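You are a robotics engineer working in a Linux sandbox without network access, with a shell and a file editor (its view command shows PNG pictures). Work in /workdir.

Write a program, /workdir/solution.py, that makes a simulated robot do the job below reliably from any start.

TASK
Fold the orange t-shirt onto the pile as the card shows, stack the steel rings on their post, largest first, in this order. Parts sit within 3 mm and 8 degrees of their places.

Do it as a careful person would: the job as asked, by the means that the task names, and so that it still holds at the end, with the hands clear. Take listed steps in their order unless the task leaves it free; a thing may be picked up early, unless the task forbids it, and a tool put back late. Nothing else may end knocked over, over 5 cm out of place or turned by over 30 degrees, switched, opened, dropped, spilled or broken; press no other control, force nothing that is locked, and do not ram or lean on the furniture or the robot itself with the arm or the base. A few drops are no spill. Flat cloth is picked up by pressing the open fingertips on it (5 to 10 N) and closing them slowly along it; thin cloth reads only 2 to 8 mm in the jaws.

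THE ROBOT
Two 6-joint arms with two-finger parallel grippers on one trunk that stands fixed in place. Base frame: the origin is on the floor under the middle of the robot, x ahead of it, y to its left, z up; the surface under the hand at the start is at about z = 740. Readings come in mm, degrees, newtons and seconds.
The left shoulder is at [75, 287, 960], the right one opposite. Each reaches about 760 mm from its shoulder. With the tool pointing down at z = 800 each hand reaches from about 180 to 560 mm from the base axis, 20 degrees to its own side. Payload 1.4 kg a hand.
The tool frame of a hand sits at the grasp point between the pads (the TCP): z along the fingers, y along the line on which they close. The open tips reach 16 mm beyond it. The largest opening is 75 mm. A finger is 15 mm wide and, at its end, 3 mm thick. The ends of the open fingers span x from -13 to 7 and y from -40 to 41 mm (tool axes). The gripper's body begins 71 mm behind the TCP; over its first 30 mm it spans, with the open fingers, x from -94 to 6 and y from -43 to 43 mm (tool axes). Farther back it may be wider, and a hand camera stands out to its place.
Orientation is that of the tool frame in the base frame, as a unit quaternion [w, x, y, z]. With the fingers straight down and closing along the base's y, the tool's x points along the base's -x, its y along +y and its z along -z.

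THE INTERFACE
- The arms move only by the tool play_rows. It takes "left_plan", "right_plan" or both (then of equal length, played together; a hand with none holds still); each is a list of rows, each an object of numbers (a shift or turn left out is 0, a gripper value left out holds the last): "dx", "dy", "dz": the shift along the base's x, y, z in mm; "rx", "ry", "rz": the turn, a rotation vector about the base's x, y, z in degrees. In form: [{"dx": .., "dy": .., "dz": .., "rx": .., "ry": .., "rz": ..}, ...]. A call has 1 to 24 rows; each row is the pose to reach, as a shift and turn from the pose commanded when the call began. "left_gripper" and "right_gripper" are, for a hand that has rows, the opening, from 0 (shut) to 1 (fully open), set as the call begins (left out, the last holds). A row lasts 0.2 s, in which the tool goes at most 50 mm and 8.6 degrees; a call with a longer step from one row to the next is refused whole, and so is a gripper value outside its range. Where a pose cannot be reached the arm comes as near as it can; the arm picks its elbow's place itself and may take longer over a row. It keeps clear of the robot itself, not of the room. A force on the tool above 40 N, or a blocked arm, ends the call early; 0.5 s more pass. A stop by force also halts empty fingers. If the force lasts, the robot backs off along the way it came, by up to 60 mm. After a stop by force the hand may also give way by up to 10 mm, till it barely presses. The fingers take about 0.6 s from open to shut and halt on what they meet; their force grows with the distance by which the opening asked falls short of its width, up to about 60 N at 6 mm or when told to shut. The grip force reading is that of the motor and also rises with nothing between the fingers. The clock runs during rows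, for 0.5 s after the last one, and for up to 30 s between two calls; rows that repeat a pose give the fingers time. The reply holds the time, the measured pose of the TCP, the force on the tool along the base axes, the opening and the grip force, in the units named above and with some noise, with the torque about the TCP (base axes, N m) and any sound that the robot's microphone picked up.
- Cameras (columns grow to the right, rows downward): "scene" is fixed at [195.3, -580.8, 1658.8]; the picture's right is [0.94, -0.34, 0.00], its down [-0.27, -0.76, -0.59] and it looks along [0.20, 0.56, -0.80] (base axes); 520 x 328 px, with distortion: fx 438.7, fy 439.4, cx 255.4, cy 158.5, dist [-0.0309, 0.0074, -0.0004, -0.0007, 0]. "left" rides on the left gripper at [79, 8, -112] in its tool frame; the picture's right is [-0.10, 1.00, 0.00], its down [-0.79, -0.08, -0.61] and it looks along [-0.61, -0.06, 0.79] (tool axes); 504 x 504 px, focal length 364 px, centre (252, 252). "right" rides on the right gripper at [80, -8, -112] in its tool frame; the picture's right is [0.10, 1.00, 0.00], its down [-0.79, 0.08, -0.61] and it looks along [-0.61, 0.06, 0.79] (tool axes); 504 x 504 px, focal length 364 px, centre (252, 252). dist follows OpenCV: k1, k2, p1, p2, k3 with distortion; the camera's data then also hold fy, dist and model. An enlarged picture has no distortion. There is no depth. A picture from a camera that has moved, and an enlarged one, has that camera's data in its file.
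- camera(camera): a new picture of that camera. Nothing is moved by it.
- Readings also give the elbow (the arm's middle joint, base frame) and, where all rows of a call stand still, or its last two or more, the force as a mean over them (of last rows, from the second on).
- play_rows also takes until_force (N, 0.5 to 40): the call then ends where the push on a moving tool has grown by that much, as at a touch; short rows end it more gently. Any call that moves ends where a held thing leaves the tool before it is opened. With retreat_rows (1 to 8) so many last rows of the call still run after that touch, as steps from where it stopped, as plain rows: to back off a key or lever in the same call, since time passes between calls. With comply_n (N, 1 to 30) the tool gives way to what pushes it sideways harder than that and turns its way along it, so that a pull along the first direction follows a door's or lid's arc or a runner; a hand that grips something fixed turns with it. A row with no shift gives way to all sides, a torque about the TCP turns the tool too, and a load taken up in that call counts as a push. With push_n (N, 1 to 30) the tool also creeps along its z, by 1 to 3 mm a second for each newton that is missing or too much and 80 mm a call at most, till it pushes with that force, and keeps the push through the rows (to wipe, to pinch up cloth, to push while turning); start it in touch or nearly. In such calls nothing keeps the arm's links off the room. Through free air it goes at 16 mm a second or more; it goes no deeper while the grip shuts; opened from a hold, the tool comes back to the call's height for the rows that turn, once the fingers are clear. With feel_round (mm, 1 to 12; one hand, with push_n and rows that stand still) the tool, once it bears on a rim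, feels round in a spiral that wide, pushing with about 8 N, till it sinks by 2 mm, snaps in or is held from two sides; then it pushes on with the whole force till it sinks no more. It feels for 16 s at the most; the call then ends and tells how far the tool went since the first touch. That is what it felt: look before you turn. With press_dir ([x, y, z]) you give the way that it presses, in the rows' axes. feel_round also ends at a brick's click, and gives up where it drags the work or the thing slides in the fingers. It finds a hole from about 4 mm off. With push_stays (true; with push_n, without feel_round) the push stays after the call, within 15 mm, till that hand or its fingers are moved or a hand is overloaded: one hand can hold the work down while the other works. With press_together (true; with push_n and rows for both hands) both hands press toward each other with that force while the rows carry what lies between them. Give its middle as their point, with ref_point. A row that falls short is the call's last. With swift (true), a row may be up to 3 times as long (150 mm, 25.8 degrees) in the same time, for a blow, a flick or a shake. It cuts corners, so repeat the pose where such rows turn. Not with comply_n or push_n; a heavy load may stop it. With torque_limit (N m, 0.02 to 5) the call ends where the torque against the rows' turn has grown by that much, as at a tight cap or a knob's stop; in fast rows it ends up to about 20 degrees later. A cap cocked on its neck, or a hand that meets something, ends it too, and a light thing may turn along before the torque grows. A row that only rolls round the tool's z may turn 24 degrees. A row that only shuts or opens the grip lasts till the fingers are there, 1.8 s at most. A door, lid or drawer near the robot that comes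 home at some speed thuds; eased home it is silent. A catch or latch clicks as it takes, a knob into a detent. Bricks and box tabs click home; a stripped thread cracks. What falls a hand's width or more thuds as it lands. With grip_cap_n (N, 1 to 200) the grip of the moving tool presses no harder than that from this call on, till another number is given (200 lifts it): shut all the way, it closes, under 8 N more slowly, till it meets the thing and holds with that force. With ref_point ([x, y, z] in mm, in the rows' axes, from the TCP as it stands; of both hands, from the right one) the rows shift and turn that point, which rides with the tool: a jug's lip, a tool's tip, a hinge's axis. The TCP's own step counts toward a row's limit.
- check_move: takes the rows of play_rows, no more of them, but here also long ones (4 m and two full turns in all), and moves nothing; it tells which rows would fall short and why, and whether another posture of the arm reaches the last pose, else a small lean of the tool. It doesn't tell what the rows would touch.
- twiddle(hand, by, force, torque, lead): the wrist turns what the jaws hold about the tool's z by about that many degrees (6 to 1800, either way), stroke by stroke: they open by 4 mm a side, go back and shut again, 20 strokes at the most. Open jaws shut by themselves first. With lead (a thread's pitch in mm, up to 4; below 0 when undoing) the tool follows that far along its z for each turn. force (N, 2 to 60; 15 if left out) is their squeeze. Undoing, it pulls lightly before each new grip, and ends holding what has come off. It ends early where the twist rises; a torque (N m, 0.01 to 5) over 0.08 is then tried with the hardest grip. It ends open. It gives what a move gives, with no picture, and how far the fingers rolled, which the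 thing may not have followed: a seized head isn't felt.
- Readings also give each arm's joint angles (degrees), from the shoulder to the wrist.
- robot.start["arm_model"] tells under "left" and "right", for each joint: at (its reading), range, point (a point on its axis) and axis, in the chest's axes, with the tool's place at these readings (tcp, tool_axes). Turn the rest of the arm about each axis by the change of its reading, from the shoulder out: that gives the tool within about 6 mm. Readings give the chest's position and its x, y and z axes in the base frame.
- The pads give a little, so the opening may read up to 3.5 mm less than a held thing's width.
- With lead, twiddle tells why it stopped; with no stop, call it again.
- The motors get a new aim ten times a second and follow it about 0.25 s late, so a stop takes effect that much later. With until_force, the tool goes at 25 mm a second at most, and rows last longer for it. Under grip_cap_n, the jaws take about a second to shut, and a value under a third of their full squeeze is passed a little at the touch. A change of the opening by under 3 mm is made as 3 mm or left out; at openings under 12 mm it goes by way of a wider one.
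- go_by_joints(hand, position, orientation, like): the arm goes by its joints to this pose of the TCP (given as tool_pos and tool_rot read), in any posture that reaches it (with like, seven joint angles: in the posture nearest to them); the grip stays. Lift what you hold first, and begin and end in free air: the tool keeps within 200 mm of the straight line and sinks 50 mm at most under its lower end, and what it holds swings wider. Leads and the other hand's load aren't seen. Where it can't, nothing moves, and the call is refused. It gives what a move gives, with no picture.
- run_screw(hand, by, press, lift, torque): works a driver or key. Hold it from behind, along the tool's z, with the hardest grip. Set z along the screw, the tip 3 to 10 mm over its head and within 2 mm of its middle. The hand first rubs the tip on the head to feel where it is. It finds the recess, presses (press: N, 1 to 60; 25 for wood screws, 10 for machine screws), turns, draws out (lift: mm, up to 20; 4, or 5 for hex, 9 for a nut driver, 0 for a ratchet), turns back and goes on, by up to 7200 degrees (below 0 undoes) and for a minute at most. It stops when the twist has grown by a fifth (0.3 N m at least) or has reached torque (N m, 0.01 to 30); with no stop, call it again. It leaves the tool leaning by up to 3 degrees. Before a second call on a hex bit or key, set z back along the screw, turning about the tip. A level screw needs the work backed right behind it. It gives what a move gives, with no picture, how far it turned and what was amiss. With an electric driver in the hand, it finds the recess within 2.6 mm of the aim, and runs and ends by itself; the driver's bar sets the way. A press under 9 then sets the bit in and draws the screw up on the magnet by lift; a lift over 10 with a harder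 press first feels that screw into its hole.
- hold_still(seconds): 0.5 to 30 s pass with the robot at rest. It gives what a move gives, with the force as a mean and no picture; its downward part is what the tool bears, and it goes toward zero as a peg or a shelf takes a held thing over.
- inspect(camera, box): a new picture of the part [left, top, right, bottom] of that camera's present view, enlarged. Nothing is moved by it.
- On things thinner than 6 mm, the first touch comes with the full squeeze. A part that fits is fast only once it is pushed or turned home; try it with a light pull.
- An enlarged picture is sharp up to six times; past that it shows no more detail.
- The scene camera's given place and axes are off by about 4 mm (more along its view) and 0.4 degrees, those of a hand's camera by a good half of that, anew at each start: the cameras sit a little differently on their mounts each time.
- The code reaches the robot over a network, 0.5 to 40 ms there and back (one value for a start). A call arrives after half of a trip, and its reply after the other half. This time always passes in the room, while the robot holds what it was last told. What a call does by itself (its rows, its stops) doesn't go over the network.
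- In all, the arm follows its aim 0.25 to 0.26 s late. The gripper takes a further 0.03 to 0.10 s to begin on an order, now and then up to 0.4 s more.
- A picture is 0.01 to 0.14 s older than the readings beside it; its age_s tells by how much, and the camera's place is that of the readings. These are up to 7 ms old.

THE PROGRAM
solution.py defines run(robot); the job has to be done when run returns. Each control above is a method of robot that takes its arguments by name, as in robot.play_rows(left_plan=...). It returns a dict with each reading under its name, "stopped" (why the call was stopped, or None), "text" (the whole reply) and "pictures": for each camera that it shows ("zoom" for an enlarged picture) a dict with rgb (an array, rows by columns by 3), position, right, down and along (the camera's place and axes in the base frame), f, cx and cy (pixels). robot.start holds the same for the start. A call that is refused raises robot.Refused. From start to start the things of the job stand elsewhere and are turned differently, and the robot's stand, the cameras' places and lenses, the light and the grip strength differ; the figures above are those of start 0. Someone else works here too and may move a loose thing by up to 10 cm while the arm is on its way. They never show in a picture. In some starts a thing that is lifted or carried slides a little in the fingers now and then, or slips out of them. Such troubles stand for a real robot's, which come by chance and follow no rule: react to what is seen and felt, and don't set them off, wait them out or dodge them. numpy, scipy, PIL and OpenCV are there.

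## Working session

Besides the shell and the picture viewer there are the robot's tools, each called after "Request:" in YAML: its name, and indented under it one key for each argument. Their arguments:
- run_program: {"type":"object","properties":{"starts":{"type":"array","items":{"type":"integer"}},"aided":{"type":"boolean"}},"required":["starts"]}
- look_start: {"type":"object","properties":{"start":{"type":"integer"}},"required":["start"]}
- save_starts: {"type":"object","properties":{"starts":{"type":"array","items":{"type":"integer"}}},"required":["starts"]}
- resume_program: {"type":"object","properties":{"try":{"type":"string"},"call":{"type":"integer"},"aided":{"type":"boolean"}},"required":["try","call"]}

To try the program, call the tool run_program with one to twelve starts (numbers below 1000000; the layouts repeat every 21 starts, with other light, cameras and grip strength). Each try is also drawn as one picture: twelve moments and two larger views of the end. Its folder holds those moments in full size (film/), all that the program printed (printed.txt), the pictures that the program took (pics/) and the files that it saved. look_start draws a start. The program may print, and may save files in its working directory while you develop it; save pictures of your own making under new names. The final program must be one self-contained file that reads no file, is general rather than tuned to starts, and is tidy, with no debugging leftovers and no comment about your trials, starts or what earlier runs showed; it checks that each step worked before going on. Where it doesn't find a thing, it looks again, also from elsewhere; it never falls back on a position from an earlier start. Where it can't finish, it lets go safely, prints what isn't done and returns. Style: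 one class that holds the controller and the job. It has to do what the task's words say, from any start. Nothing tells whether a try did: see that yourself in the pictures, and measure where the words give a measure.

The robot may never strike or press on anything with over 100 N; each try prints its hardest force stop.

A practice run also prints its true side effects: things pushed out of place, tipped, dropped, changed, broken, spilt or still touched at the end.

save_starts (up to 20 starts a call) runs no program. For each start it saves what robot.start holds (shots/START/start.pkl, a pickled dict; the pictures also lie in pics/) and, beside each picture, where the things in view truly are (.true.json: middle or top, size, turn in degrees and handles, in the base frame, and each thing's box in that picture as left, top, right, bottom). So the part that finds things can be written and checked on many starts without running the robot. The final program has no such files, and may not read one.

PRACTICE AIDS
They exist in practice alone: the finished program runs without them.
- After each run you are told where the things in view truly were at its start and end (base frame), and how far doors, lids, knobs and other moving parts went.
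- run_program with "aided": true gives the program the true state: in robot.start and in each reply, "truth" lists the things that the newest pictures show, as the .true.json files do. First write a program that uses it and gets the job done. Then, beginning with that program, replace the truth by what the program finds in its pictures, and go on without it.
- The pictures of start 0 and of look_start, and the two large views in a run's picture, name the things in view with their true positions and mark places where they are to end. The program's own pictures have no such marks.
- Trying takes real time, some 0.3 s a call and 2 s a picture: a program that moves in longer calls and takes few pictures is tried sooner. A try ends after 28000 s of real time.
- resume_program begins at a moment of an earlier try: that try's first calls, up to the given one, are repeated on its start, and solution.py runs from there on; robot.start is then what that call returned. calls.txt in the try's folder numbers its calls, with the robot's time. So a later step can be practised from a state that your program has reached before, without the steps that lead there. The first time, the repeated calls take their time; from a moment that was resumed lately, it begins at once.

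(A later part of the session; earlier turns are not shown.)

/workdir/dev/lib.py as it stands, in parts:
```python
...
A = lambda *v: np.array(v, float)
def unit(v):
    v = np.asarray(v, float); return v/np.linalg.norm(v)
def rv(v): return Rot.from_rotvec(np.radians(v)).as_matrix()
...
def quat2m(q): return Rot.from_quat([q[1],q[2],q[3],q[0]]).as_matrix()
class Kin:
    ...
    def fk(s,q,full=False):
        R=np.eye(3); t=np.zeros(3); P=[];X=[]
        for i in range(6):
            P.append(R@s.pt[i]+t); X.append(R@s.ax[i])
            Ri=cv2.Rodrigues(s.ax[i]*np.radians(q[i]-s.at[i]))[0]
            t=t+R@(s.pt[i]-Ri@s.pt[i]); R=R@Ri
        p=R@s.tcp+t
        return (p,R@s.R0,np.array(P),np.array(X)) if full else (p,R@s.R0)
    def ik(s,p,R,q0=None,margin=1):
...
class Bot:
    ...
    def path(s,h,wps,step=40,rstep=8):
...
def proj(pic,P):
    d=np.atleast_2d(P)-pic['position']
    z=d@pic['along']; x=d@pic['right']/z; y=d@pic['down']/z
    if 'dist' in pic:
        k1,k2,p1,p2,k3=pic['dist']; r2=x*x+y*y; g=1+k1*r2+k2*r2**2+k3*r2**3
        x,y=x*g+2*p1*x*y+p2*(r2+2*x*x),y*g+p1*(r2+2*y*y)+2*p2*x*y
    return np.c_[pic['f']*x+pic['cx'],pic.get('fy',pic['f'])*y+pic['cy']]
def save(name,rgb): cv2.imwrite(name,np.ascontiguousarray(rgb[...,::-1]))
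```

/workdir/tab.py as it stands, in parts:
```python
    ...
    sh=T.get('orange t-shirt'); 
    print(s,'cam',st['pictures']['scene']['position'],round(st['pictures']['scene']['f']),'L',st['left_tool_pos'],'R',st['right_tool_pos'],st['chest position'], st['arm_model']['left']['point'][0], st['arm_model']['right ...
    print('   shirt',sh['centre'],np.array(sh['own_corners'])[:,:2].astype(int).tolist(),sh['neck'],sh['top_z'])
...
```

View /workdir/pics/m.png

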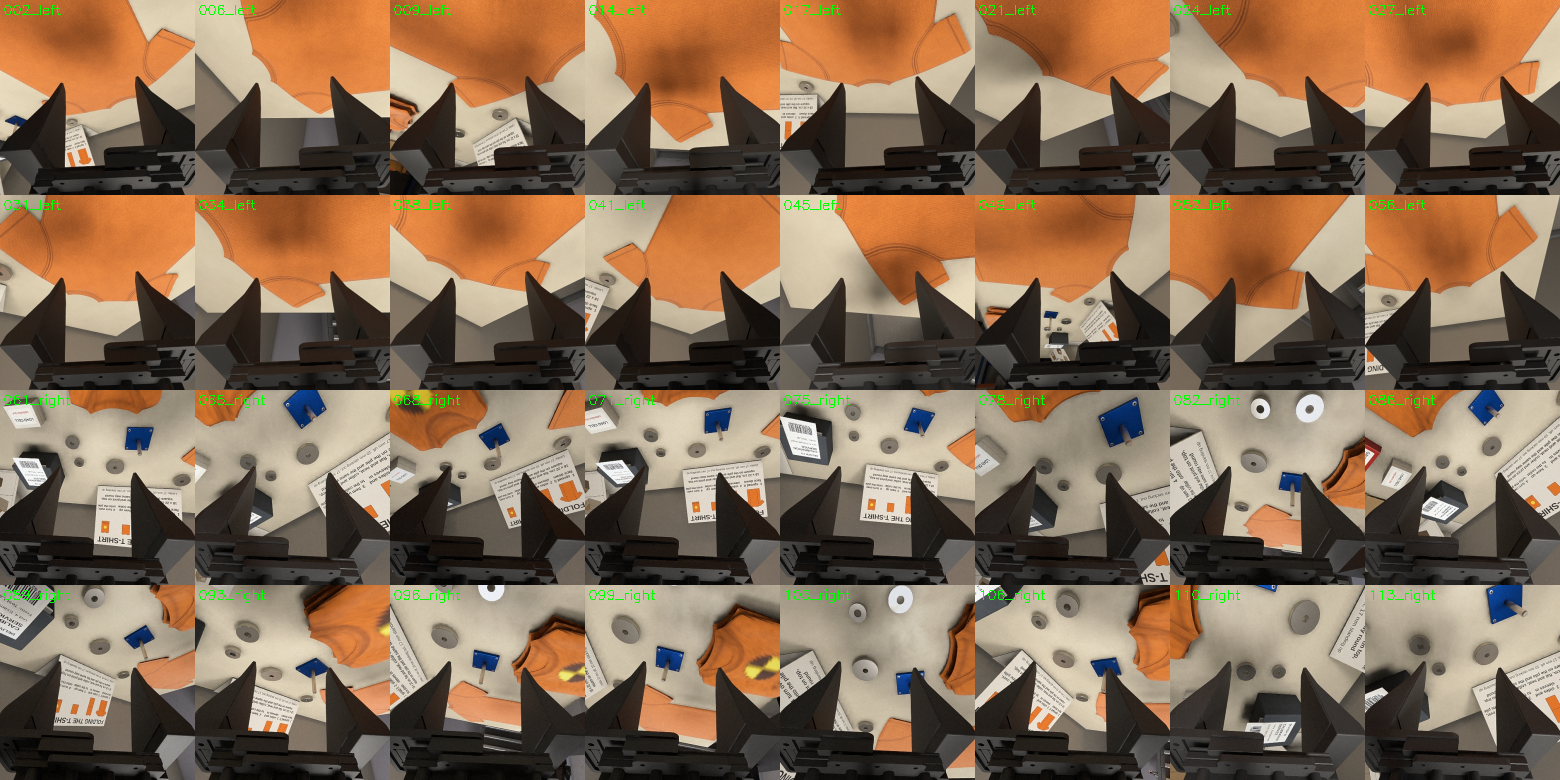

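```bash
cd /workdir; ls runs/005_start8/pics | head -8; cat > an1.py <<'E'
import pickle,sys; sys.path.insert(0,'dev')
from lib import *
np.set_printoptions(precision=2)
for s in (0,8,12,15):
    start,D=pickle.load(open(f'runs/005_start{s}/cal.pkl','rb'))
    for h in ('left','right'):
        K=Kin(start['arm_model'][h],np.array(start['chest position']))
        qp=K.at.copy(); L=[];S=[];E=[]
        for d in D:
            if d['h']!=h: continue
            q=np.array(d['st'][h+'_joint angles'])[K.idx]
            p,R=K.fk(q); E.append(np.r_[p-d['st'][h+'_tool_pos'],np.degrees(Rot.from_matrix(R@quat2m(d['st'][h+'_tool_rot']).T).as_rotvec())])
            qc,e=K.ik(*d['cmd'],q)
            L.append(qc-q); S.append(qc-qp); qp=qc
        L=np.array(L);S=np.array(S)
        print(s,h,'fk err',np.abs(E).max(0))
        print('  up  ',np.array([np.median(L[S[:,j]>3,j]) for j in range(6)]),np.array([np.std(L[S[:,j]>3,j]) for j in range(6)]))
        print('  down',np.array([np.median(L[S[:,j]<-3,j]) for j in range(6)]),np.array([np.std(L[S[:,j]<-3,j]) for j in range(6)]))
        if s==8 and h=='left': print(np.c_[S,L][:16])
print(D[0]['st']['truth'][0])
E
python3 an1.py
```

```text
000_left.json
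000_left.png
000_right.json
000_right.png
000_scene.json
000_scene.png
002_left.json
002_left.png
0 left fk err [0.56 0.43 0.58 0.13 0.15 0.13]
  up   [0.03 1.18 1.09 1.78 1.19 2.39] [0.34 0.37 0.62 0.74 0.37 0.83]
  down [-0.33 -1.4  -0.9  -1.13 -1.52 -2.81] [0.19 0.89 0.79 1.3  0.43 1.27]
0 right fk err [0.52 0.59 0.7  0.11 0.18 0.1 ]
  up   [0.11 1.26 0.7  1.71 1.61 2.13] [0.3  0.5  0.28 1.45 1.14 0.6 ]
  down [-0.17 -0.77 -1.44 -1.59 -1.09 -1.97] [0.19 0.37 0.73 1.46 0.2  0.59]
8 left fk err [0.47 1.09 0.66 0.14 0.14 0.16]
  up   [0.25 1.08 0.99 1.5  1.08 1.81] [0.2  0.42 0.39 0.71 0.37 0.76]
  down [-0.21 -1.25 -0.87 -1.2  -1.44 -2.63] [0.34 0.62 0.77 1.26 0.36 1.24]
[[ -54.04  -30.88   39.96  -25.81   -9.95  -83.13    0.64   -0.77    1.05   -1.15   -1.78   -2.83]
 [   0.33    4.24   -6.19    1.89    0.1     0.33    0.87    0.57   -1.24    1.04   -0.48   -0.  ]
 [  37.73   23.74  -27.79    8.34   25.56  149.42    0.2     1.31   -1.63    1.48    1.08    2.92]
 [  -2.33    4.35  -11.26    6.31   -0.52   -2.35   -0.53    1.56   -1.79    2.7     0.36   -1.03]
 [ -13.34   16.12   -1.13   -4.05  -27.09 -149.2    -0.47    1.18   -1.02    0.94   -0.83   -2.63]
 [  -2.67    5.85   -6.83    1.59   -0.09   -2.73   -0.13    0.83   -0.65    1.04   -0.73   -1.46]
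 [ -13.31  -14.34   21.26  -11.97    6.05  138.89   -0.44   -1.42    0.5    -0.73    1.03    2.72]
 [  -2.28   -1.47    2.64   -0.88   -0.25   -2.28   -0.22   -1.49    0.64   -0.81    0.78   -0.75]
 [   2.32  -22.48   12.36   -2.41   -2.89  -98.64    0.3    -0.87    1.1    -0.72   -1.21   -2.9 ]
 [   4.97    2.74   -5.96    2.46    1.66    4.74    0.07    1.07   -0.87    1.14    0.55    1.15]
 [   7.89   49.42  -49.89   18.38   23.25   76.3     0.56    1.69   -1.96    2.52    1.21    2.45]
 [   1.33    1.48   -3.44    2.32    0.04    1.38    0.4     1.97   -1.7     1.24    0.94    1.13]
 [  13.39  -25.45   34.86  -24.68   -3.53   -5.53    0.19   -1.68    1.06   -2.25   -0.88   -1.11]
 [   2.45   -1.39    6.23   -4.35    0.7     2.4     0.54   -1.87    0.99   -2.29   -0.09    1.  ]
 [ -19.35  -20.18   27.22   -9.51   -6.71  -45.44   -0.21   -1.25    0.71   -1.2    -1.5    -2.94]
 [  -3.05    2.23    2.7    -5.19   -0.99   -2.89   -0.15    0.88    0.82   -1.59   -0.98   -1.14]]
8 right fk err [0.6  0.66 0.55 0.11 0.19 0.15]
  up   [0.44 1.39 0.75 1.68 1.4  2.52] [0.16 0.34 0.33 0.91 1.19 0.6 ]
  down [-0.31 -0.95 -1.61 -1.2  -1.07 -2.88] [0.16 0.34 0.5  1.43 0.3  0.91]
12 left fk err [0.49 0.5  0.66 0.11 0.16 0.19]
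  up   [0.26 1.08 0.82 1.69 1.13 2.6 ] [0.16 0.23 0.35 0.57 0.4  0.74]
  down [-0.3  -1.26 -0.81 -1.31 -1.34 -2.55] [0.15 0.76 0.48 1.37 0.56 1.32]
12 right fk err [0.42 0.63 0.65 0.13 0.15 0.15]
  up   [0.27 1.29 0.99 1.48 1.55 2.44] [0.23 0.19 0.23 1.22 1.11 0.55]
  down [-0.32 -1.05 -1.28 -1.58 -1.35 -2.48] [0.11 0.26 0.26 1.44 0.37 0.91]
15 left fk err [0.58 0.54 0.6  0.09 0.16 0.12]
  up   [0.4  1.11 0.61 2.2  1.09 1.97] [0.23 0.23 0.34 0.81 0.42 0.87]
  down [-0.38 -1.16 -1.5  -1.33 -1.38 -2.61] [0.13 0.86 0.76 1.42 0.51 1.2 ]
15 right fk err [0.46 0.5  0.66 0.1  0.16 0.12]
  up   [ 1.44 -8.6   8.87 -3.57  2.1   2.64] [3.1  4.4  4.64 2.68 3.98 2.41]
  down [ 0.27 -8.74 11.2  -8.18 -2.99 -1.19] [2.66 2.84 6.03 3.85 2.88 2.45]
{'name': 'orange t-shirt', 'centre': [412.0, 257.0, 742.0], 'corners': [[176.0, 417.0, 742.0], [185.0, 85.0, 742.0], [534.0, 8.0, 743.0], [520.0, 512.0, 743.0]], 'top_z': 748.0, 'own_corners': [[185.0, 85.0, 742.0], [176.0, 417.0, 742.0], [520.0, 512.0, 743.0], [534.0, 8.0, 743.0]], 'lies_open': 1.0, 'neck': [615.0, 262.0, 742.0]}
```

```bash
cd /workdir; cat > an2.py <<'E'
import pickle,sys; sys.path.insert(0,'dev')
from lib import *
def frame(t):
    C=np.array(t['own_corners']); o=(C[0]+C[1])/2; u=unit((np.array(t['neck'])-o)*[1,1,0]); return o,u,A(-u[1],u[0],0)
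def rect(pic,o,u,v,z=743,res=1,ur=(-30,480),vr=(-280,280)):
    U,V=np.meshgrid(np.arange(ur[1],ur[0],-res),np.arange(vr[1],vr[0],-res),indexing='ij')
    P=o+U[...,None]*u+V[...,None]*v; P[...,2]=z
    m=proj(pic,P.reshape(-1,3)).reshape(*U.shape,2).astype(np.float32)
    return cv2.remap(pic['rgb'],m[...,0],m[...,1],cv2.INTER_CUBIC)
if __name__=='__main__':
    ims=[]
    for s in (8,15):
        start,D=pickle.load(open(f'runs/005_start{s}/cal.pkl','rb'))
        t=start['truth'][0]; o,u,v=frame(t)
        print([(round((np.array(c)-o)@u,1),round((np.array(c)-o)@v,1)) for c in t['own_corners']+[t['neck'],t['centre']]])
        for pic in [start['pictures']['scene'],start['pictures']['left'],D[0]['pic']]:
            im=rect(pic,o,u,v)
            for c in t['own_corners']+[t['neck']]:
                c=np.array(c)-o; cv2.circle(im,(int(280-c@v),int(480-c@u)),3,(0,0,255),1)
            ims.append(im)
    save('pics/m.png',np.vstack([np.hstack(ims[:3]),np.hstack(ims[3:])]))
E
python3 an2.py
```

```text
[(np.float64(0.1), np.float64(-166.1)), (np.float64(-0.1), np.float64(166.1)), (np.float64(345.6), np.float64(252.6)), (np.float64(346.0), np.float64(-252.3)), (np.float64(434.1), np.float64(-0.0)), (np.float64(231.4), np.float64(0.5))]
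[(np.float64(0.3), np.float64(-166.1)), (np.float64(-0.3), np.float64(166.1)), (np.float64(346.0), np.float64(252.3)), (np.float64(347.2), np.float64(-251.9)), (np.float64(434.6), np.float64(-0.0)), (np.float64(231.6), np.float64(0.1))]
```

View /workdir/pics/m.png

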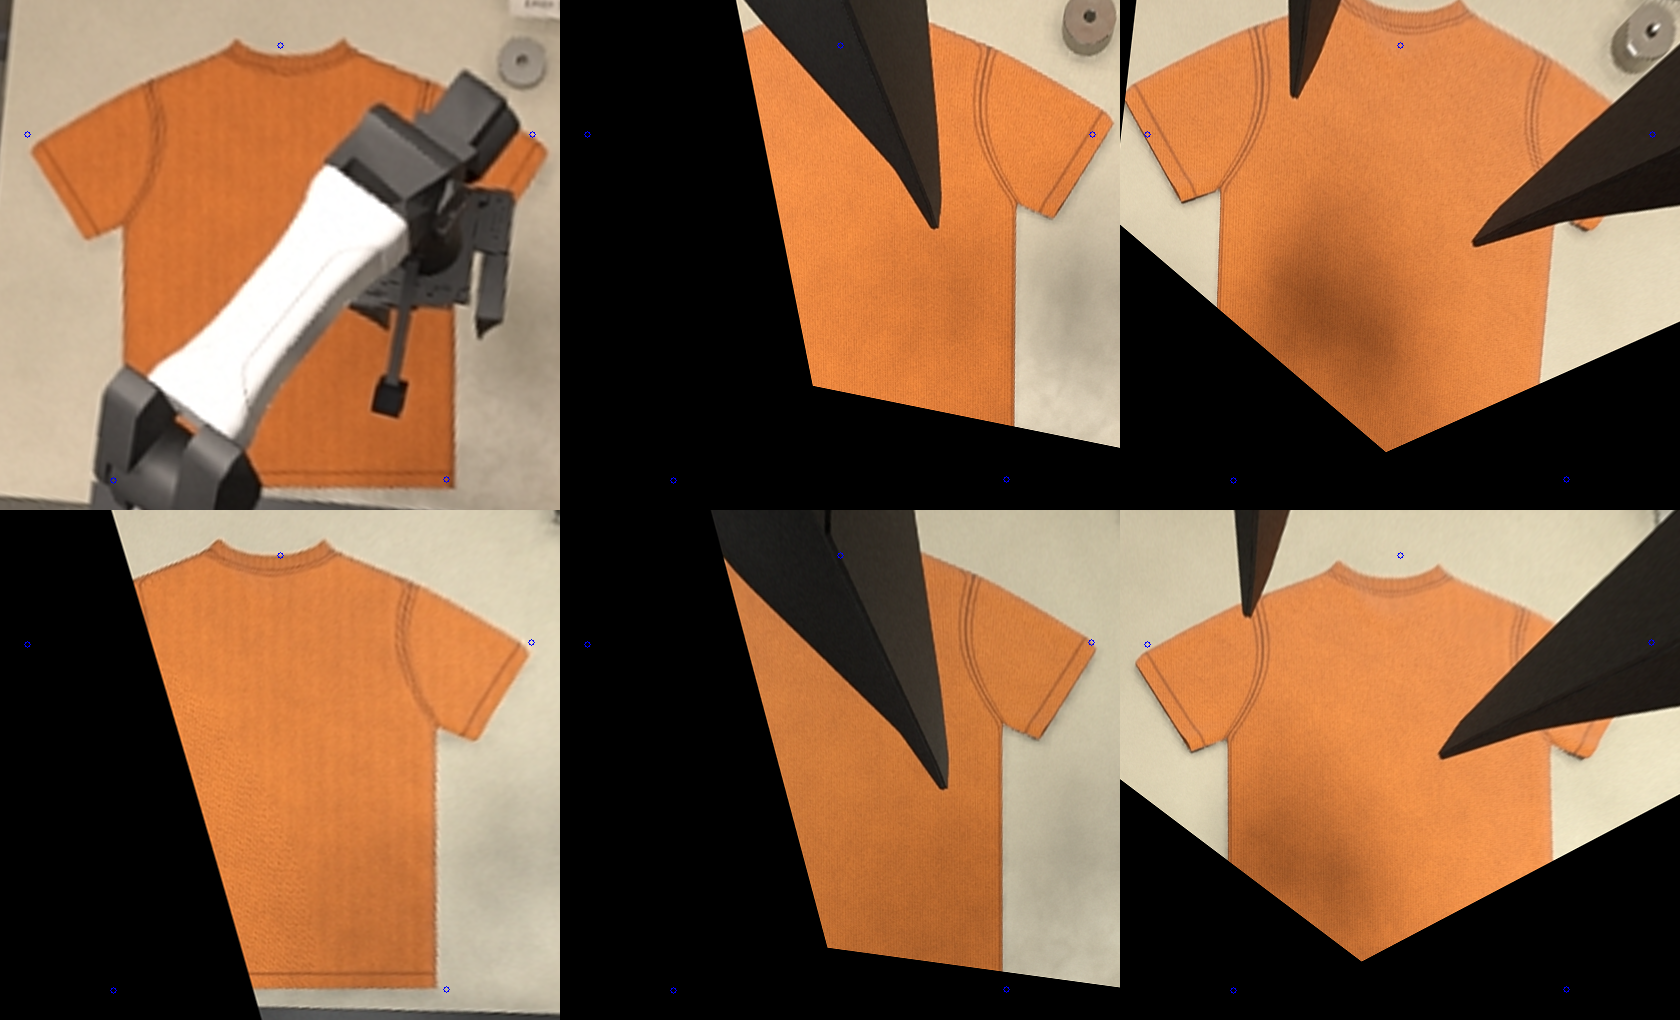

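```bash
cd /workdir; cat > an3.py <<'E'
import pickle,sys; sys.path.insert(0,'dev')
from lib import *
from an2 import frame,rect
from scipy.optimize import least_squares
np.set_printoptions(precision=2)
HALF=np.array([[0,0],[0,166.5],[266,166.5],[250,205],[343,256],[410,142],[438,68],[450,54],[440,36],[435,18],[434,0]],float)
def poly(H): return np.vstack([H,(H*[1,-1])[-2:0:-1]])
def sd(P,Q):
    a=Q; b=np.roll(Q,-1,0); e=b-a
    d=P[:,None]-a; t=np.clip((d*e).sum(-1)/(e*e).sum(-1),0,1); r=d-t[...,None]*e
    D=np.linalg.norm(r,axis=-1); i=D.argmin(1); k=np.arange(len(P))
    return D[k,i]*np.sign(e[i,0]*r[k,i,1]-e[i,1]*r[k,i,0])
def edge(rgb):
    f=cv2.GaussianBlur(rgb.astype(np.float32),(0,0),.8); r,g,b=f.transpose(2,0,1)
    s=(r-b)/(r+10); m=(s>.42)&(r>70)&(g<.72*r)
    tab=(s<.3)&(f.min(2)>75)
    m=cv2.morphologyEx(m.astype(np.uint8),cv2.MORPH_OPEN,np.ones((3,3)))
    e=(m>0)&(cv2.erode(m,np.array([[0,1,0],[1,1,1],[0,1,0]],np.uint8))==0)&(cv2.dilate(cv2.erode(tab.astype(np.uint8),np.ones((3,3))),np.ones((11,11)))>0)
    e[:3]=e[-3:]=0;e[:,:3]=e[:,-3:]=0
    y,x=np.nonzero(e); return np.c_[x,y]+.5
def back(c,M,pic,uv,z):
    d=np.c_[(uv[:,0]-pic['cx'])/pic['f'],(uv[:,1]-pic['cy'])/pic['f'],np.ones(len(uv))]@M.T
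    return c+d*((z-c[2])/d[:,2])[:,None]
def load(s):
    start,D=pickle.load(open(f'runs/005_start{s}/cal.pkl','rb'))
    o,u,v=frame(start['truth'][0]); out=[]
    for d in D:
        if d['h']!='left' or d['pic'] is None: continue
        pic=d['pic']; M=np.c_[pic['right'],pic['down'],pic['along']]; uv=edge(pic['rgb'])
        P=back(pic['position'],M,pic,uv,743.5)-o
        uv=uv[(np.abs(sd(np.c_[P@u,P@v],poly(HALF)))<60)&(P[:,1]+o[1]>-10)]
        uv=uv[np.linspace(0,len(uv)-1,200).astype(int)]
        out.append((d,pic,M,uv))
    return start,(o,u,v),out
if __name__=='__main__':
  H=HALF.copy()
  for s in (0,8,12,15):
    start,(o,u,v),out=load(s); print(s); res=[]
    for d,pic,M,uv in out:
        tcp=np.array(d['st']['left_tool_pos']); Rt=quat2m(d['st']['left_tool_rot'])
        def f(x):
            R=rv(x[3:]); c=tcp+x[:3]+R@(pic['position']-tcp); P=back(c,R@M,pic,uv,743.5)
            w=300/np.linalg.norm(P-c,axis=1); P=P-o
            return np.r_[sd(np.c_[P@u,P@v],poly(H))*w,x[:3]/10,x[3:]/5]
        r=least_squares(f,np.zeros(6),loss='soft_l1',f_scale=5); r=least_squares(f,r.x,loss='cauchy',f_scale=1.5)
        q=np.array(d['st']['left_joint angles'])[[0,1,3,4,5,6]]
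        print('  dp',r.x[:3].round(0),'dr base',r.x[3:].round(1),'tool',(Rt.T@r.x[3:]).round(1),'res',np.median(np.abs(r.fun)).round(2),q.round(0))
E
python3 an3.py
```

```text
0
  dp [-0.  3. -0.] dr base [-4.5  0.9  3.1] tool [ 3.2 -0.9 -4.4] res 0.48 [-22. -14. 122.  55.  81. -49.]
  dp [-11.  12.   9.] dr base [-4.5  1.   0.9] tool [-0.5  4.2 -2. ] res 0.37 [ 15.  13.  92.  62. 104.  94.]
  dp [-15. -13.   1.] dr base [ 0.1 -0.6  7. ] tool [-1.9 -0.8 -6.7] res 0.34 [  1.  33.  79.  64.  78. -51.]
  dp [-11.  12.   1.] dr base [-6.  -1.6  0.4] tool [ 1.2  6.1 -1. ] res 0.36 [-15.  28.  91.  56.  82.  80.]
  dp [-3.  8. -9.] dr base [-4.8 -0.5  2.4] tool [ 3.7 -0.8 -3.9] res 0.5 [-16.   4. 106.  52.  81. -16.]
  dp [-6. 11.  6.] dr base [-5.7 -1.2  0.9] tool [ 3.3  4.7 -1.5] res 0.47 [ -3.  54.  51.  71. 104.  60.]
  dp [-18.  11.   8.] dr base [-4.7  0.9  0.4] tool [ 2.1  4.1 -1.5] res 0.57 [ 12.  32.  81.  53. 102.  60.]
  dp [-4.  8. -5.] dr base [-4.1 -0.3  1.7] tool [ 3.2  1.4 -2.9] res 0.52 [ -5.  10. 116.  38.  97.  18.]
  dp [0. 1. 2.] dr base [-2.   1.2  3.2] tool [ 0.1  2.2 -3.3] res 0.48 [ 16.  15.  96.  63. 102.  53.]
  dp [-15.  12.   0.] dr base [-5.6 -1.6 -0.5] tool [ 1.7  5.6 -0.9] res 0.37 [ -4.  19. 101.  48. 103.  84.]
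  dp [-3.  5. -2.] dr base [-4.1  0.2  2.7] tool [ 2.1  2.4 -3.7] res 0.37 [-12.   7. 104.  53.  89.  32.]
  dp [-4.  1.  1.] dr base [-1.4  1.9  3.2] tool [-1.2  2.  -3.2] res 0.44 [ 36.  -8. 115.  64. 105.  78.]
  dp [25. 15.  2.] dr base [-8.6  8.1  3.7] tool [-6.9  7.4 -7.1] res 0.41 [-30.  44.  66.  64.  74.  60.]
  dp [-18.  -8.  15.] dr base [-1.5 -0.1  6.1] tool [-1.1 -1.  -6.1] res 0.44 [-25.  22.  73.  81.  75. -94.]
  dp [-1.  6. -7.] dr base [-3.8 -1.7  2.3] tool [ 4.   1.6 -2. ] res 0.28 [-20.  32.  76.  75.  90.  26.]
  dp [ -8.  10. -11.] dr base [-4.6 -1.2  3.1] tool [ 4.  -1.5 -3.8] res 0.48 [-11.  20.  78.  74.  92. -17.]
8
  dp [ 2. -6. -5.] dr base [-3.3  3.   1.4] tool [ 3.7  1.3 -2.5] res 0.4 [-23. -13. 123.  54.  81. -49.]
  dp [-5. 13.  3.] dr base [-1.6  2.2 -4. ] tool [-1.1  3.   3.6] res 0.46 [ 16.  13.  92.  62. 104.  95.]
  dp [-13. -19.  -0.] dr base [1.6 0.1 5.1] tool [-1.9  0.9 -4.9] res 0.36 [  1.  34.  78.  65.  78. -51.]
  dp [-6.  6. -4.] dr base [-4.5  0.1 -3.6] tool [-0.8  4.8  3. ] res 0.36 [-15.  28.  91.  56.  82.  80.]
  dp [ 4. -2. -6.] dr base [-2.8  2.7  1.5] tool [ 2.1  2.5 -2.6] res 0.77 [-16.   3. 106.  53.  81. -16.]
  dp [-2.  8.  5.] dr base [-4.4 -0.4 -3.7] tool [3.2 3.6 3.2] res 0.45 [ -3.  53.  53.  70. 104.  60.]
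  dp [-22.  19.  16.] dr base [-4.3  3.3 -3.7] tool [1.3 5.8 2.9] res 0.53 [ 12.  32.  81.  53. 102.  60.]
  dp [ 3.  2. -9.] dr base [-2.8  1.8  0.8] tool [ 1.5  2.8 -1.3] res 0.39 [ -5.  10. 115.  38.  97.  18.]
  dp [13.  3. -6.] dr base [-0.2  2.  -2.1] tool [-0.6  1.6  2.4] res 0.69 [ 16.  15.  95.  64. 102.  54.]
  dp [-12.   8.  -2.] dr base [-3.7  0.9 -4.2] tool [0.2 4.4 3.6] res 0.33 [ -4.  20. 101.  48. 103.  84.]
  dp [ 5.  2. -7.] dr base [-2.6  1.9  1.3] tool [ 0.2  2.9 -1.9] res 0.44 [-12.   7. 103.  54.  88.  31.]
  dp [ 7.  2. -4.] dr base [ 1.1  3.  -1.3] tool [-2.4  1.5  1.9] res 0.43 [ 35.  -7. 114.  64. 105.  78.]
  dp [27. 10. -6.] dr base [-6.6  6.5  0.4] tool [-6.1  6.2 -3.2] res 0.37 [-30.  44.  65.  64.  74.  60.]
  dp [ -9. -14.   6.] dr base [-1.2  1.5  3.7] tool [ 0.9 -0.3 -4. ] res 0.51 [-25.  22.  74.  81.  75. -94.]
  dp [ -0.   2. -11.] dr base [-3.5 -1.  -1.8] tool [3.  1.8 2. ] res 0.38 [-19.  32.  76.  75.  90.  27.]
  dp [ 0.  1. -7.] dr base [-3.   2.3  1.2] tool [ 3.1  2.  -1.5] res 0.64 [-10.  19.  78.  74.  92. -17.]
12
  dp [ 1.  4. -2.] dr base [-1.6  0.7  2.6] tool [ 0.9  0.2 -3. ] res 0.41 [-22. -13. 123.  55.  82. -48.]
  dp [-5. 11.  7.] dr base [-1.5 -0.2  1.2] tool [ 0.2  1.1 -1.6] res 0.42 [ 16.  13.  91.  62. 104.  95.]
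  dp [-11. -14.  -2.] dr base [ 3.  -1.5  5.6] tool [-4.1  1.  -5. ] res 0.28 [  1.  33.  79.  64.  78. -51.]
  dp [-8. 12. -1.] dr base [-3.1 -1.3  0.1] tool [ 1.1  3.2 -0.3] res 0.4 [-15.  28.  91.  56.  82.  80.]
  dp [ 1.  4. -2.] dr base [-1.2  0.7  2.9] tool [ 0.2  0.5 -3.2] res 0.69 [-16.   4. 106.  52.  81. -17.]
  dp [-5.  9.  6.] dr base [-2.6 -1.8  0.3] tool [ 2.6  1.6 -0.8] res 0.52 [ -3.  53.  52.  70. 104.  60.]
  dp [-16.   9.  13.] dr base [-2.6 -0.2 -0.5] tool [ 1.9  1.8 -0.3] res 0.6 [ 12.  32.  82.  52. 102.  60.]
  dp [ 1.  9. -6.] dr base [-1.3 -0.7  2. ] tool [ 0.8 -0.1 -2.4] res 0.41 [ -5.  10. 115.  38.  97.  18.]
  dp [ 7. -1. -2.] dr base [ 1.1 -0.1  2.3] tool [-1.3 -0.7 -2.1] res 0.6 [ 16.  15.  95.  63. 102.  53.]
  dp [-12.  13.   1.] dr base [-2.8 -2.2 -0.6] tool [ 2.3  2.7 -0.4] res 0.29 [ -4.  20. 101.  48. 103.  84.]
  dp [ 0.  6. -3.] dr base [-1.4 -0.   1.9] tool [ 0.6  0.6 -2.2] res 0.45 [-12.   8. 103.  53.  88.  32.]
  dp [ 2. -1. -1.] dr base [ 0.9 -0.2  2.5] tool [-1.2 -1.  -2.2] res 0.45 [ 36.  -8. 115.  64. 105.  78.]
  dp [23. 11. -3.] dr base [-4.7  6.7  3.1] tool [-5.8  3.8 -5.3] res 0.36 [-30.  44.  66.  62.  74.  60.]
  dp [-14.  -9.  10.] dr base [1.1 0.2 4.8] tool [-1.4  1.4 -4.5] res 0.54 [-25.  22.  74.  81.  75. -94.]
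  dp [ -1.   7. -10.] dr base [-1.  -1.9  1.1] tool [ 2.1 -0.6 -1.1] res 0.32 [-19.  32.  75.  75.  90.  26.]
  dp [-4.  9. -8.] dr base [-1.4 -0.9  2.3] tool [ 0.9 -0.9 -2.6] res 0.46 [-10.  19.  78.  74.  92. -18.]
15
  dp [ 8.  2. -3.] dr base [-2.  -1.3 -0.4] tool [ 1.2 -2.2 -0.2] res 0.51 [-22. -14. 123.  54.  81. -48.]
  dp [-10.  16.   5.] dr base [-3.5 -1.3 -3. ] tool [2.4 3.9 1.6] res 0.42 [ 16.  13.  91.  62. 104.  95.]
  dp [-10. -16.   4.] dr base [ 1.1 -2.6  3.1] tool [-3.3 -0.9 -2.4] res 0.42 [  1.  34.  79.  64.  78. -51.]
  dp [-8. 14. -7.] dr base [-3.8 -4.2 -2.8] tool [3.5 4.5 2.7] res 0.4 [-15.  28.  91.  56.  82.  80.]
  dp [  5.   7. -12.] dr base [-2.3 -2.8 -0.7] tool [ 2.4 -2.9  0.1] res 0.62 [-16.   3. 106.  52.  81. -16.]
  dp [-5. 14.  0.] dr base [-4.8 -3.2 -2.7] tool [5.5 2.8 1.6] res 0.45 [ -3.  53.  52.  71. 104.  61.]
  dp [-9. 17.  8.] dr base [-4.5 -0.4 -3.5] tool [4.1 3.4 2. ] res 0.69 [ 12.  32.  82.  52. 102.  59.]
  dp [ 5.  6. -6.] dr base [-2.2 -1.7 -1. ] tool [ 2.9 -0.7  0.1] res 0.6 [ -4.  10. 115.  38.  97.  18.]
  dp [ 7.  4. -1.] dr base [-2.  -0.5 -1.3] tool [2.2 0.8 0.9] res 0.56 [ 16.  15.  96.  63. 102.  53.]
  dp [-7. 14. -4.] dr base [-3.7 -3.  -3.2] tool [3.6 4.1 1.7] res 0.4 [ -4.  20. 100.  48. 103.  84.]
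  dp [ 5.  8. -5.] dr base [-2.1 -1.9 -0.7] tool [2.9 0.1 0.1] res 0.44 [-12.   8. 103.  53.  88.  32.]
  dp [ 3. -2. -1.] dr base [-0.9  0.4 -0.7] tool [0.6 1.  0.5] res 0.46 [ 35.  -8. 115.  63. 105.  77.]
  dp [ 26.  36. -12.] dr base [-12.9   5.7  -1. ] tool [-5.4 12.7 -3.3] res 0.33 [-30.  43.  67.  63.  74.  60.]
  dp [ 7. -1. -6.] dr base [-2.4 -1.1  0.6] tool [-0.3 -2.6 -0.8] res 0.51 [-25.  22.  73.  82.  75. -94.]
  dp [  6.   8. -13.] dr base [-2.7 -3.3 -1.1] tool [ 4.2 -0.4  1.3] res 0.34 [-20.  32.  76.  75.  90.  26.]
  dp [  0.   8. -18.] dr base [-3.  -3.5 -0.5] tool [ 2.5 -3.8 -0.2] res 0.5 [-10.  19.  78.  74.  92. -18.]
```

```bash
cd /workdir; cat > an4.py <<'E'
from an3 import *
S=(0,8,12,15); data=[]
for si,s in enumerate(S):
    start,fr,out=load(s); K=Kin(start['arm_model']['left'],np.array(start['chest position']))
    for d,pic,M,uv in out:
        q=np.array(d['st']['left_joint angles'])[K.idx]; p,R,P,X=K.fk(q,True)
        tcp=np.array(d['st']['left_tool_pos']); Rt=quat2m(d['st']['left_tool_rot'])
        qc,e=K.ik(*d['cmd'],q)
        # gravity torque: masses at link middles
        ms=[(1,(P[1]+P[2])/2,1.2),(2,(P[2]+P[3])/2,1.0),(3,(P[3]+P[5])/2,.45),(4,P[5],.4),(5,p+R@A(-35,0,-95),.7)]
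        tau=np.array([sum(m*np.cross(c-P[j],[0,0,-9.81e-3])@X[j] for k,c,m in ms if k>=j) for j in range(6)])
        data.append(dict(si=si,fr=fr,pic=pic,M=M,uv=uv[::2],tcp=tcp,Rt=Rt,Jp=np.cross(X,p-P).T*np.pi/180,Jr=X.T,tau=tau,sg=np.clip((qc-q)/A(.3,1.15,1.05,1.5,1.3,2.5)*2,-1,1),q=q))
free=[(2,0),(2,1),(3,0),(3,1),(4,0),(4,1),(5,0),(5,1),(6,0),(6,1),(7,0),(7,1),(8,0),(9,0),(10,0),(1,1)]
def tmpl(x):
    H=HALF.copy()
    for (i,j),v in zip(free,x): H[i,j]+=v
    return H
def f(x,det=False):
    Q=poly(tmpl(x[:16])); g=x[16:22]; bl=x[22:28]; ps=x[28:].reshape(4,12); res=[]
    for d in data:
        y=ps[d['si']]; dq=y[:6]+g*d['tau']+bl*d['sg']
        R=rv(d['Jr']@dq); pic=d['pic']
        c=d['tcp']+d['Jp']@dq+R@(pic['position']-d['tcp']+d['Rt']@y[6:9]); P=back(c,R@rv(d['Rt']@y[9:])@d['M'],pic,d['uv'],743.5)
        w=300/np.linalg.norm(P-c,axis=1); o,u,v=d['fr']; P=P-o
        res.append(sd(np.c_[P@u,P@v],Q)*w)
        if det: print(d['si'],(d['Jp']@dq).round(1),(d['Jr']@dq).round(1),np.median(np.abs(res[-1])).round(2))
    return np.r_[np.concatenate(res),x[:16]/5,g/2,bl,(ps/A(3,3,3,3,3,3,1,1,1,.2,.2,.2)).ravel()]
x=np.zeros(28+48)
r=least_squares(f,x,loss='soft_l1',f_scale=3,max_nfev=8); r=least_squares(f,r.x,loss='cauchy',f_scale=1.5,max_nfev=12); x=r.x
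print(tmpl(x[:16])); print('grav',x[16:22],'backlash',x[22:28]); print(x[28:].reshape(4,12)); print(np.median(np.abs(r.fun)))
print('tau',np.mean([d['tau'] for d in data],0),np.std([d['tau'] for d in data],0))
f(x,True)
E
time python3 an4.py | head -52
```

```text
[[  0.     0.  ]
 [  0.   165.12]
 [257.31 165.24]
 [240.46 204.07]
 [333.06 261.48]
 [394.96 151.78]
 [428.17  64.92]
 [440.38  52.62]
 [429.68  36.  ]
 [425.98  18.  ]
 [424.74   0.  ]]
grav [-0.    0.09  0.12  0.53  0.32  6.57] backlash [-0.19 -0.1  -0.03 -0.14 -0.22 -0.63]
[[-1.09 -0.71 -0.45  1.52 -2.18  2.08 -0.22  0.57  0.07  0.06 -0.13 -0.83]
 [-0.46 -0.03 -0.84  2.35 -1.35  7.2  -3.6  -0.93 -1.03 -1.37  0.11  5.82]
 [-0.13 -0.86 -0.76  1.22  0.4   2.87  2.54 -0.85  4.3  -0.29 -0.47  0.07]
 [-0.71 -0.33 -0.4  -0.32 -1.58 -2.28 -1.9  -0.09  0.74  0.56 -0.31 -1.72]]
0.9311925659002831
tau [ 0.    7.84  5.24  0.24  0.01 -0.  ] [0.   2.13 0.17 0.17 0.1  0.01]
0 [-8.4 -6.8 -0.8] [-3.2  0.9  3. ] 0.93
0 [-5.9  3.2 -1.2] [-2.2  2.   2. ] 0.58
0 [-8.5 -0.5 -0.2] [-2.1  2.2  3.4] 1.18
0 [-5.6 -1.9  1. ] [-2.9  1.5  2.1] 0.71
0 [-8.6 -2.8 -0.9] [-3.2  1.5  3.2] 0.71
0 [-6.4  2.6 -2.3] [-2.6  1.3  2.5] 2.68
0 [-6.6  2.9 -3.3] [-2.1  2.1  3.1] 3.22
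0 [-7.8 -3.1 -1.6] [-2.8  1.4  2.9] 0.57
0 [-6.5 -0.3  0.3] [-2.2  1.8  2.1] 1.01
0 [-7.2 -1.5 -0.8] [-2.7  1.4  1.7] 0.73
0 [-5.9 -3.3 -0.3] [-2.9  1.3  2.9] 0.26
0 [-6.3  1.8  0.2] [-1.6  2.3  2.1] 1.25
0 [-5.1 -0.2  1.3] [-2.8  0.9  2.2] 1.06
0 [-8.1 -3.1 -1.7] [-3.3  1.   3.6] 0.58
0 [-4.3 -3.9  1.6] [-2.7  0.6  2.5] 0.36
0 [-8.6 -2.1 -1.6] [-2.9  1.4  3.7] 0.53
1 [-12.2  -9.8  -3. ] [-4.5  2.5  7.8] 2.98
1 [-4.2  1.2 -3.5] [-2.6  2.   6.4] 4.57
1 [-14.   -4.8  -2.6] [-1.5  4.3  7.8] 3.92
1 [-3.8 -4.4 -2.5] [-3.1  3.3  6.6] 2.48
1 [-10.3  -8.4  -3.1] [-4.5  3.2  7.6] 0.92
1 [-5.6 -2.2 -6.1] [-2.1  1.2  6.9] 5.62
1 [-6.2 -0.1 -6.6] [-2.5  2.3  7.7] 5.49
1 [-8.1 -8.1 -3.9] [-3.5  1.9  7.4] 0.68
1 [-6.2 -4.1 -2. ] [-1.9  1.8  6.6] 7.57
1 [-5.4 -3.6 -3.3] [-2.8  1.3  6.2] 2.35
1 [-4.9 -7.9 -2.2] [-3.8  2.4  7.4] 0.61
1 [-4.8  0.  -1.3] [-1.6  2.2  6.6] 3.3
1 [-3.1 -2.3 -2.9] [-3.9  3.2  6.7] 2.66
1 [-12.9  -6.   -4.8] [-3.8  3.5  8.1] 0.91
1 [-3.2 -8.9 -0.7] [-2.   2.1  6.9] 1.0
1 [-10.   -7.8  -3.9] [-3.1  2.3  8.2] 1.17
2 [-7.3 -3.   1.3] [-0.9  1.3  3.5] 0.6
2 [-2.6  3.6  1.7] [-0.2  0.4  2.4] 0.51
real	0m32.983s
user	0m36.271s
sys	0m0.410s
```

```bash
cd /workdir; cat > an5.py <<'E'
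from an3 import *
start,(o,u,v),out=load(12); ims=[]
for d,pic,M,uv in out[:12]:
    tcp=np.array(d['st']['left_tool_pos'])
    def f(x):
        R=rv(x[3:]); c=tcp+x[:3]+R@(pic['position']-tcp); P=back(c,R@M,pic,uv,743.5)
        w=300/np.linalg.norm(P-c,axis=1); P=P-o
        return np.r_[sd(np.c_[P@u,P@v],poly(HALF))*w,x[:3]/3,x[3:]/5]
    r=least_squares(f,np.zeros(6),loss='soft_l1',f_scale=5); x=least_squares(f,r.x,loss='cauchy',f_scale=1.5).x
    R=rv(x[3:]); p2=dict(pic,position=tcp+x[:3]+R@(pic['position']-tcp),right=R@pic['right'],down=R@pic['down'],along=R@pic['along'])
    im=rect(p2,o,u,v,ur=(150,480))
    Q=poly(HALF); cv2.polylines(im,[np.c_[280-Q[:,1],480-Q[:,0]].astype(np.int32)],True,(0,0,255),1)
    P=back(p2['position'],R@M,pic,uv,743.5)-o
    for a,b in zip(P@u,P@v): cv2.circle(im,(int(280-b),int(480-a)),1,(0,255,0),-1)
    cv2.putText(im,str(x.round(1)),(5,320),0,.5,(255,255,255),1)
    ims.append(im)
save('pics/m.png',np.vstack([np.hstack(ims[i:i+3]) for i in range(0,9,3)]))
E
python3 an5.py
```

```text
(no output)
```

View /workdir/pics/m.png

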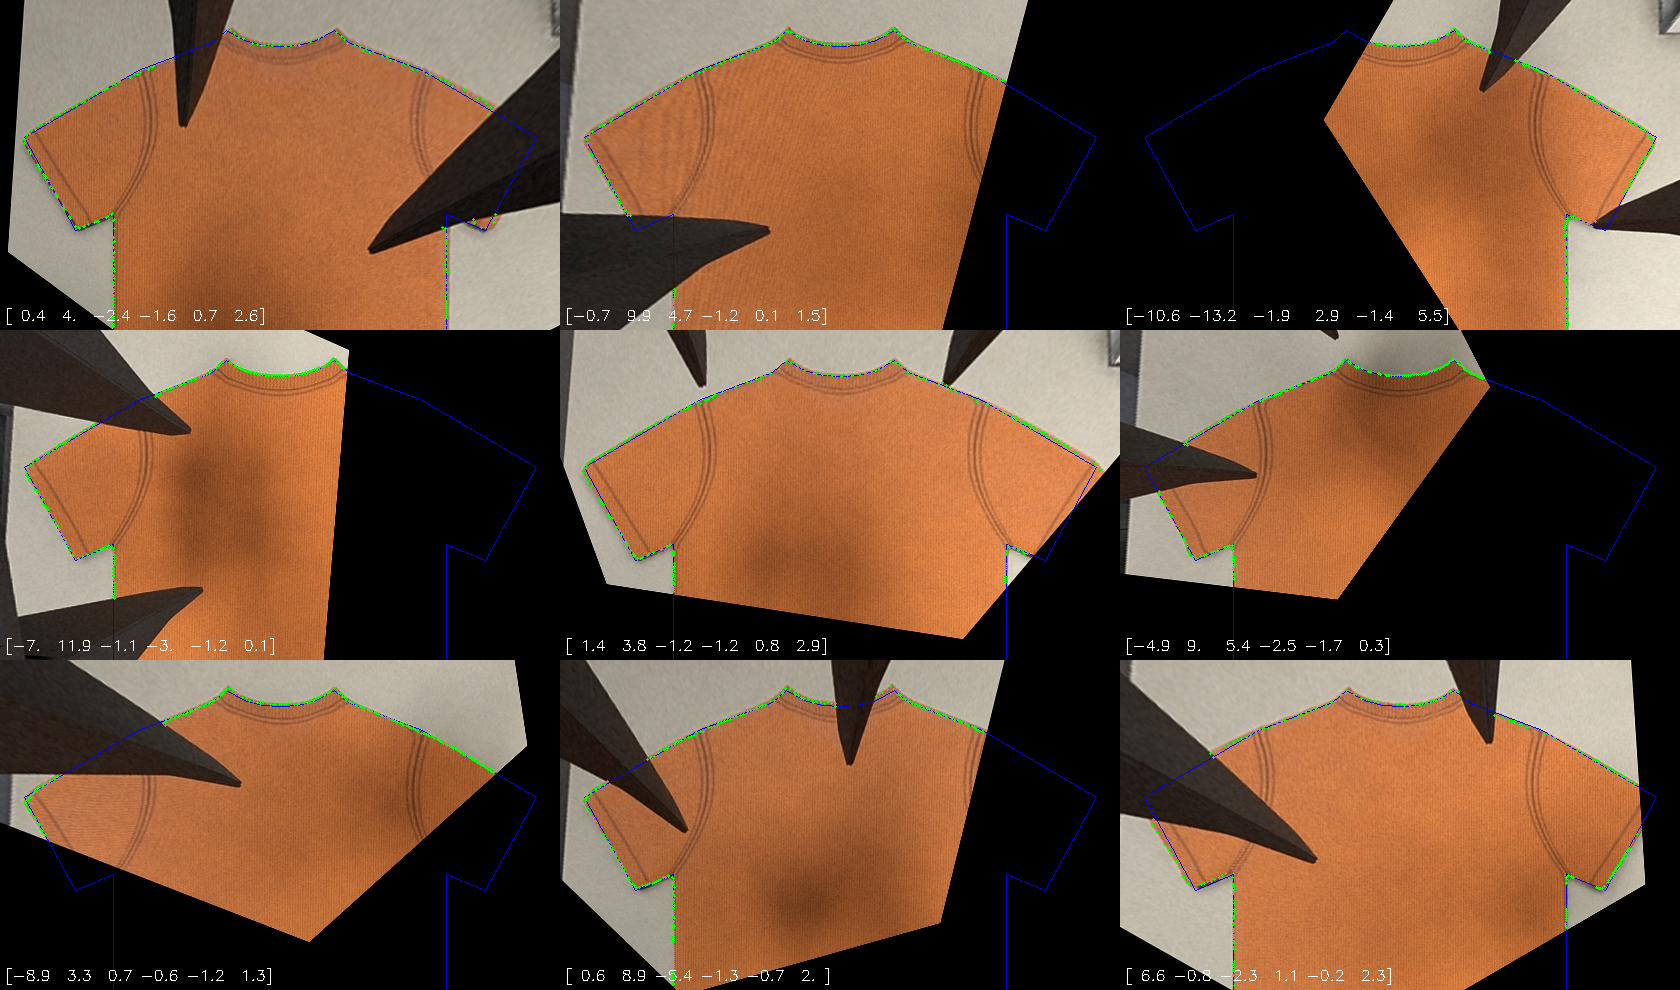

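```bash
cd /workdir; cat > an6.py <<'E'
from an3 import *
import itertools
S=(0,8,12,15); data=[]
for si,s in enumerate(S):
    start,fr,out=load(s); K=Kin(start['arm_model']['left'],np.array(start['chest position']))
    for d,pic,M,uv in out:
        q=np.array(d['st']['left_joint angles'])[K.idx]; p,R,P,X=K.fk(q,True)
        tcp=np.array(d['st']['left_tool_pos']); Rt=quat2m(d['st']['left_tool_rot'])
        qc,e=K.ik(*d['cmd'],q)
        ms=[(1,(P[1]+P[2])/2,1.2),(2,(P[2]+P[3])/2,1.0),(3,(P[3]+P[5])/2,.45),(4,P[5],.4),(5,p+R@A(-35,0,-95),.7)]
        tau=np.array([sum(m*np.cross(c-P[j],[0,0,-9.81e-3])@X[j] for k,c,m in ms if k>=j) for j in range(6)])
        o,u,v=fr
        def f(x):
            R=rv(x[3:]); c=tcp+x[:3]+R@(pic['position']-tcp); P=back(c,R@M,pic,uv,743.5)
            w=300/np.linalg.norm(P-c,axis=1); P=P-o
            return np.r_[sd(np.c_[P@u,P@v],poly(HALF))*w,x[:3]/10,x[3:]/5]
        r=least_squares(f,np.zeros(6),loss='soft_l1',f_scale=5); r=least_squares(f,r.x,loss='cauchy',f_scale=1.5)
        C=np.linalg.inv(r.jac.T@r.jac)*10+np.diag([.7,.7,.7,.1,.1,.1])**2
        data.append(dict(si=si,x=r.x,W=np.linalg.cholesky(np.linalg.inv(C)).T,Rt=Rt,J=np.vstack([np.cross(X,p-P).T*np.pi/180,X.T]),tau=tau,sg=np.clip((qc-q)/A(.3,1.15,1.05,1.5,1.3,2.5)*2,-1,1),q=q))
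pickle.dump(data,open('cal_l.pkl','wb'))
E
python3 an6.py; cat > an7.py <<'E'
import pickle,numpy as np
np.set_printoptions(precision=2,suppress=True,linewidth=150)
data=[d for i,d in enumerate(pickle.load(open('cal_l.pkl','rb'))) if i%16!=12]
def cols(d):
    c={}; q=np.radians(d['q']); J=d['J']; T=np.kron(np.eye(2),d['Rt'])
    for j in range(6):
        for k in range(6): c[f'j{j}_q{k}']=J[:,j]*(q[k]-[0,.3,1.5,1,1.57,0][k])
        c[f'j{j}_sin']=J[:,j]*np.sin(q[j]); c[f'j{j}_cos']=J[:,j]*np.cos(q[j]); c[f'j{j}_tau']=J[:,j]*d['tau'][j]; c[f'j{j}_sg']=J[:,j]*d['sg'][j]; c[f'j{j}_sgt']=J[:,j]*np.tanh(d['tau'][j]/.03)
        c[f'tool{j}']=T[:,j]; c[f'base{j}']=np.eye(6)[:,j]
    b={f's{s}j{j}':J[:,j]*(d['si']==s) for s in range(4) for j in range(6)}
    return b,c
B,C=zip(*[cols(d) for d in data]); y=np.concatenate([d['W']@d['x'] for d in data])
col=lambda L,k: np.concatenate([d['W']@l[k] for d,l in zip(data,L)])
X0=np.array([col(B,k) for k in B[0]]).T; cand={k:col(C,k) for k in C[0]}; sel=[]
def fit(ks):
    X=np.c_[X0,np.array([cand[k] for k in ks]).T] if ks else X0
    x=np.linalg.solve(X.T@X+.01*np.eye(X.shape[1]),X.T@y); return x,np.sqrt(np.mean((X@x-y)**2))
print(fit([])[1])
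for it in range(12):
    sc=sorted((fit(sel+[k])[1],k) for k in cand if k not in sel); sel.append(sc[0][1]); print([(k,round(e,2)) for e,k in sc[:3]])
x,e=fit(sel); print(x[:24].reshape(4,6),dict(zip(sel,x[24:].round(2).tolist())))
E
python3 an7.py
```

```text
3.1814863171920953
[('j5_q5', np.float64(2.73)), ('j5_sin', np.float64(2.76)), ('base0', np.float64(2.84))]
[('base0', np.float64(2.48)), ('j2_sg', np.float64(2.52)), ('j2_q2', np.float64(2.57))]
[('j2_sg', np.float64(2.35)), ('j3_sg', np.float64(2.36)), ('j1_sg', np.float64(2.39))]
[('j5_sg', np.float64(2.3)), ('j4_q0', np.float64(2.31)), ('j5_q3', np.float64(2.31))]
[('j4_q0', np.float64(2.26)), ('base4', np.float64(2.27)), ('j2_sin', np.float64(2.27))]
[('base1', np.float64(2.23)), ('j2_sin', np.float64(2.23)), ('j4_sg', np.float64(2.23))]
[('j4_sg', np.float64(2.19)), ('j2_sin', np.float64(2.2)), ('j1_q0', np.float64(2.21))]
[('j2_sin', np.float64(2.16)), ('j1_q0', np.float64(2.17)), ('j0_sg', np.float64(2.17))]
[('j1_q0', np.float64(2.14)), ('j2_q0', np.float64(2.14)), ('j0_sg', np.float64(2.14))]
[('j3_tau', np.float64(2.12)), ('j0_sg', np.float64(2.12)), ('j2_tau', np.float64(2.12))]
[('j0_sg', np.float64(2.1)), ('j0_q4', np.float64(2.1)), ('tool0', np.float64(2.11))]
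[('tool0', np.float64(2.08)), ('j0_q5', np.float64(2.08)), ('j3_sgt', np.float64(2.09))]
[[-0.92  0.7  -1.85  1.17 -2.75  2.87]
 [ 0.75  1.97 -3.25  2.37 -1.33  1.08]
 [ 0.3   0.6  -1.61  0.21  0.03  2.92]
 [-0.25  0.53 -1.5  -0.83 -2.06 -0.29]] {'j5_q5': -0.54, 'base0': 2.5, 'j2_sg': 0.2, 'j5_sg': -0.59, 'j4_q0': 0.68, 'base1': 6.93, 'j4_sg': -0.22, 'j2_sin': 1.26, 'j1_q0': -0.5, 'j3_tau': 0.71, 'j0_sg': -0.13, 'tool0': -1.42}
```

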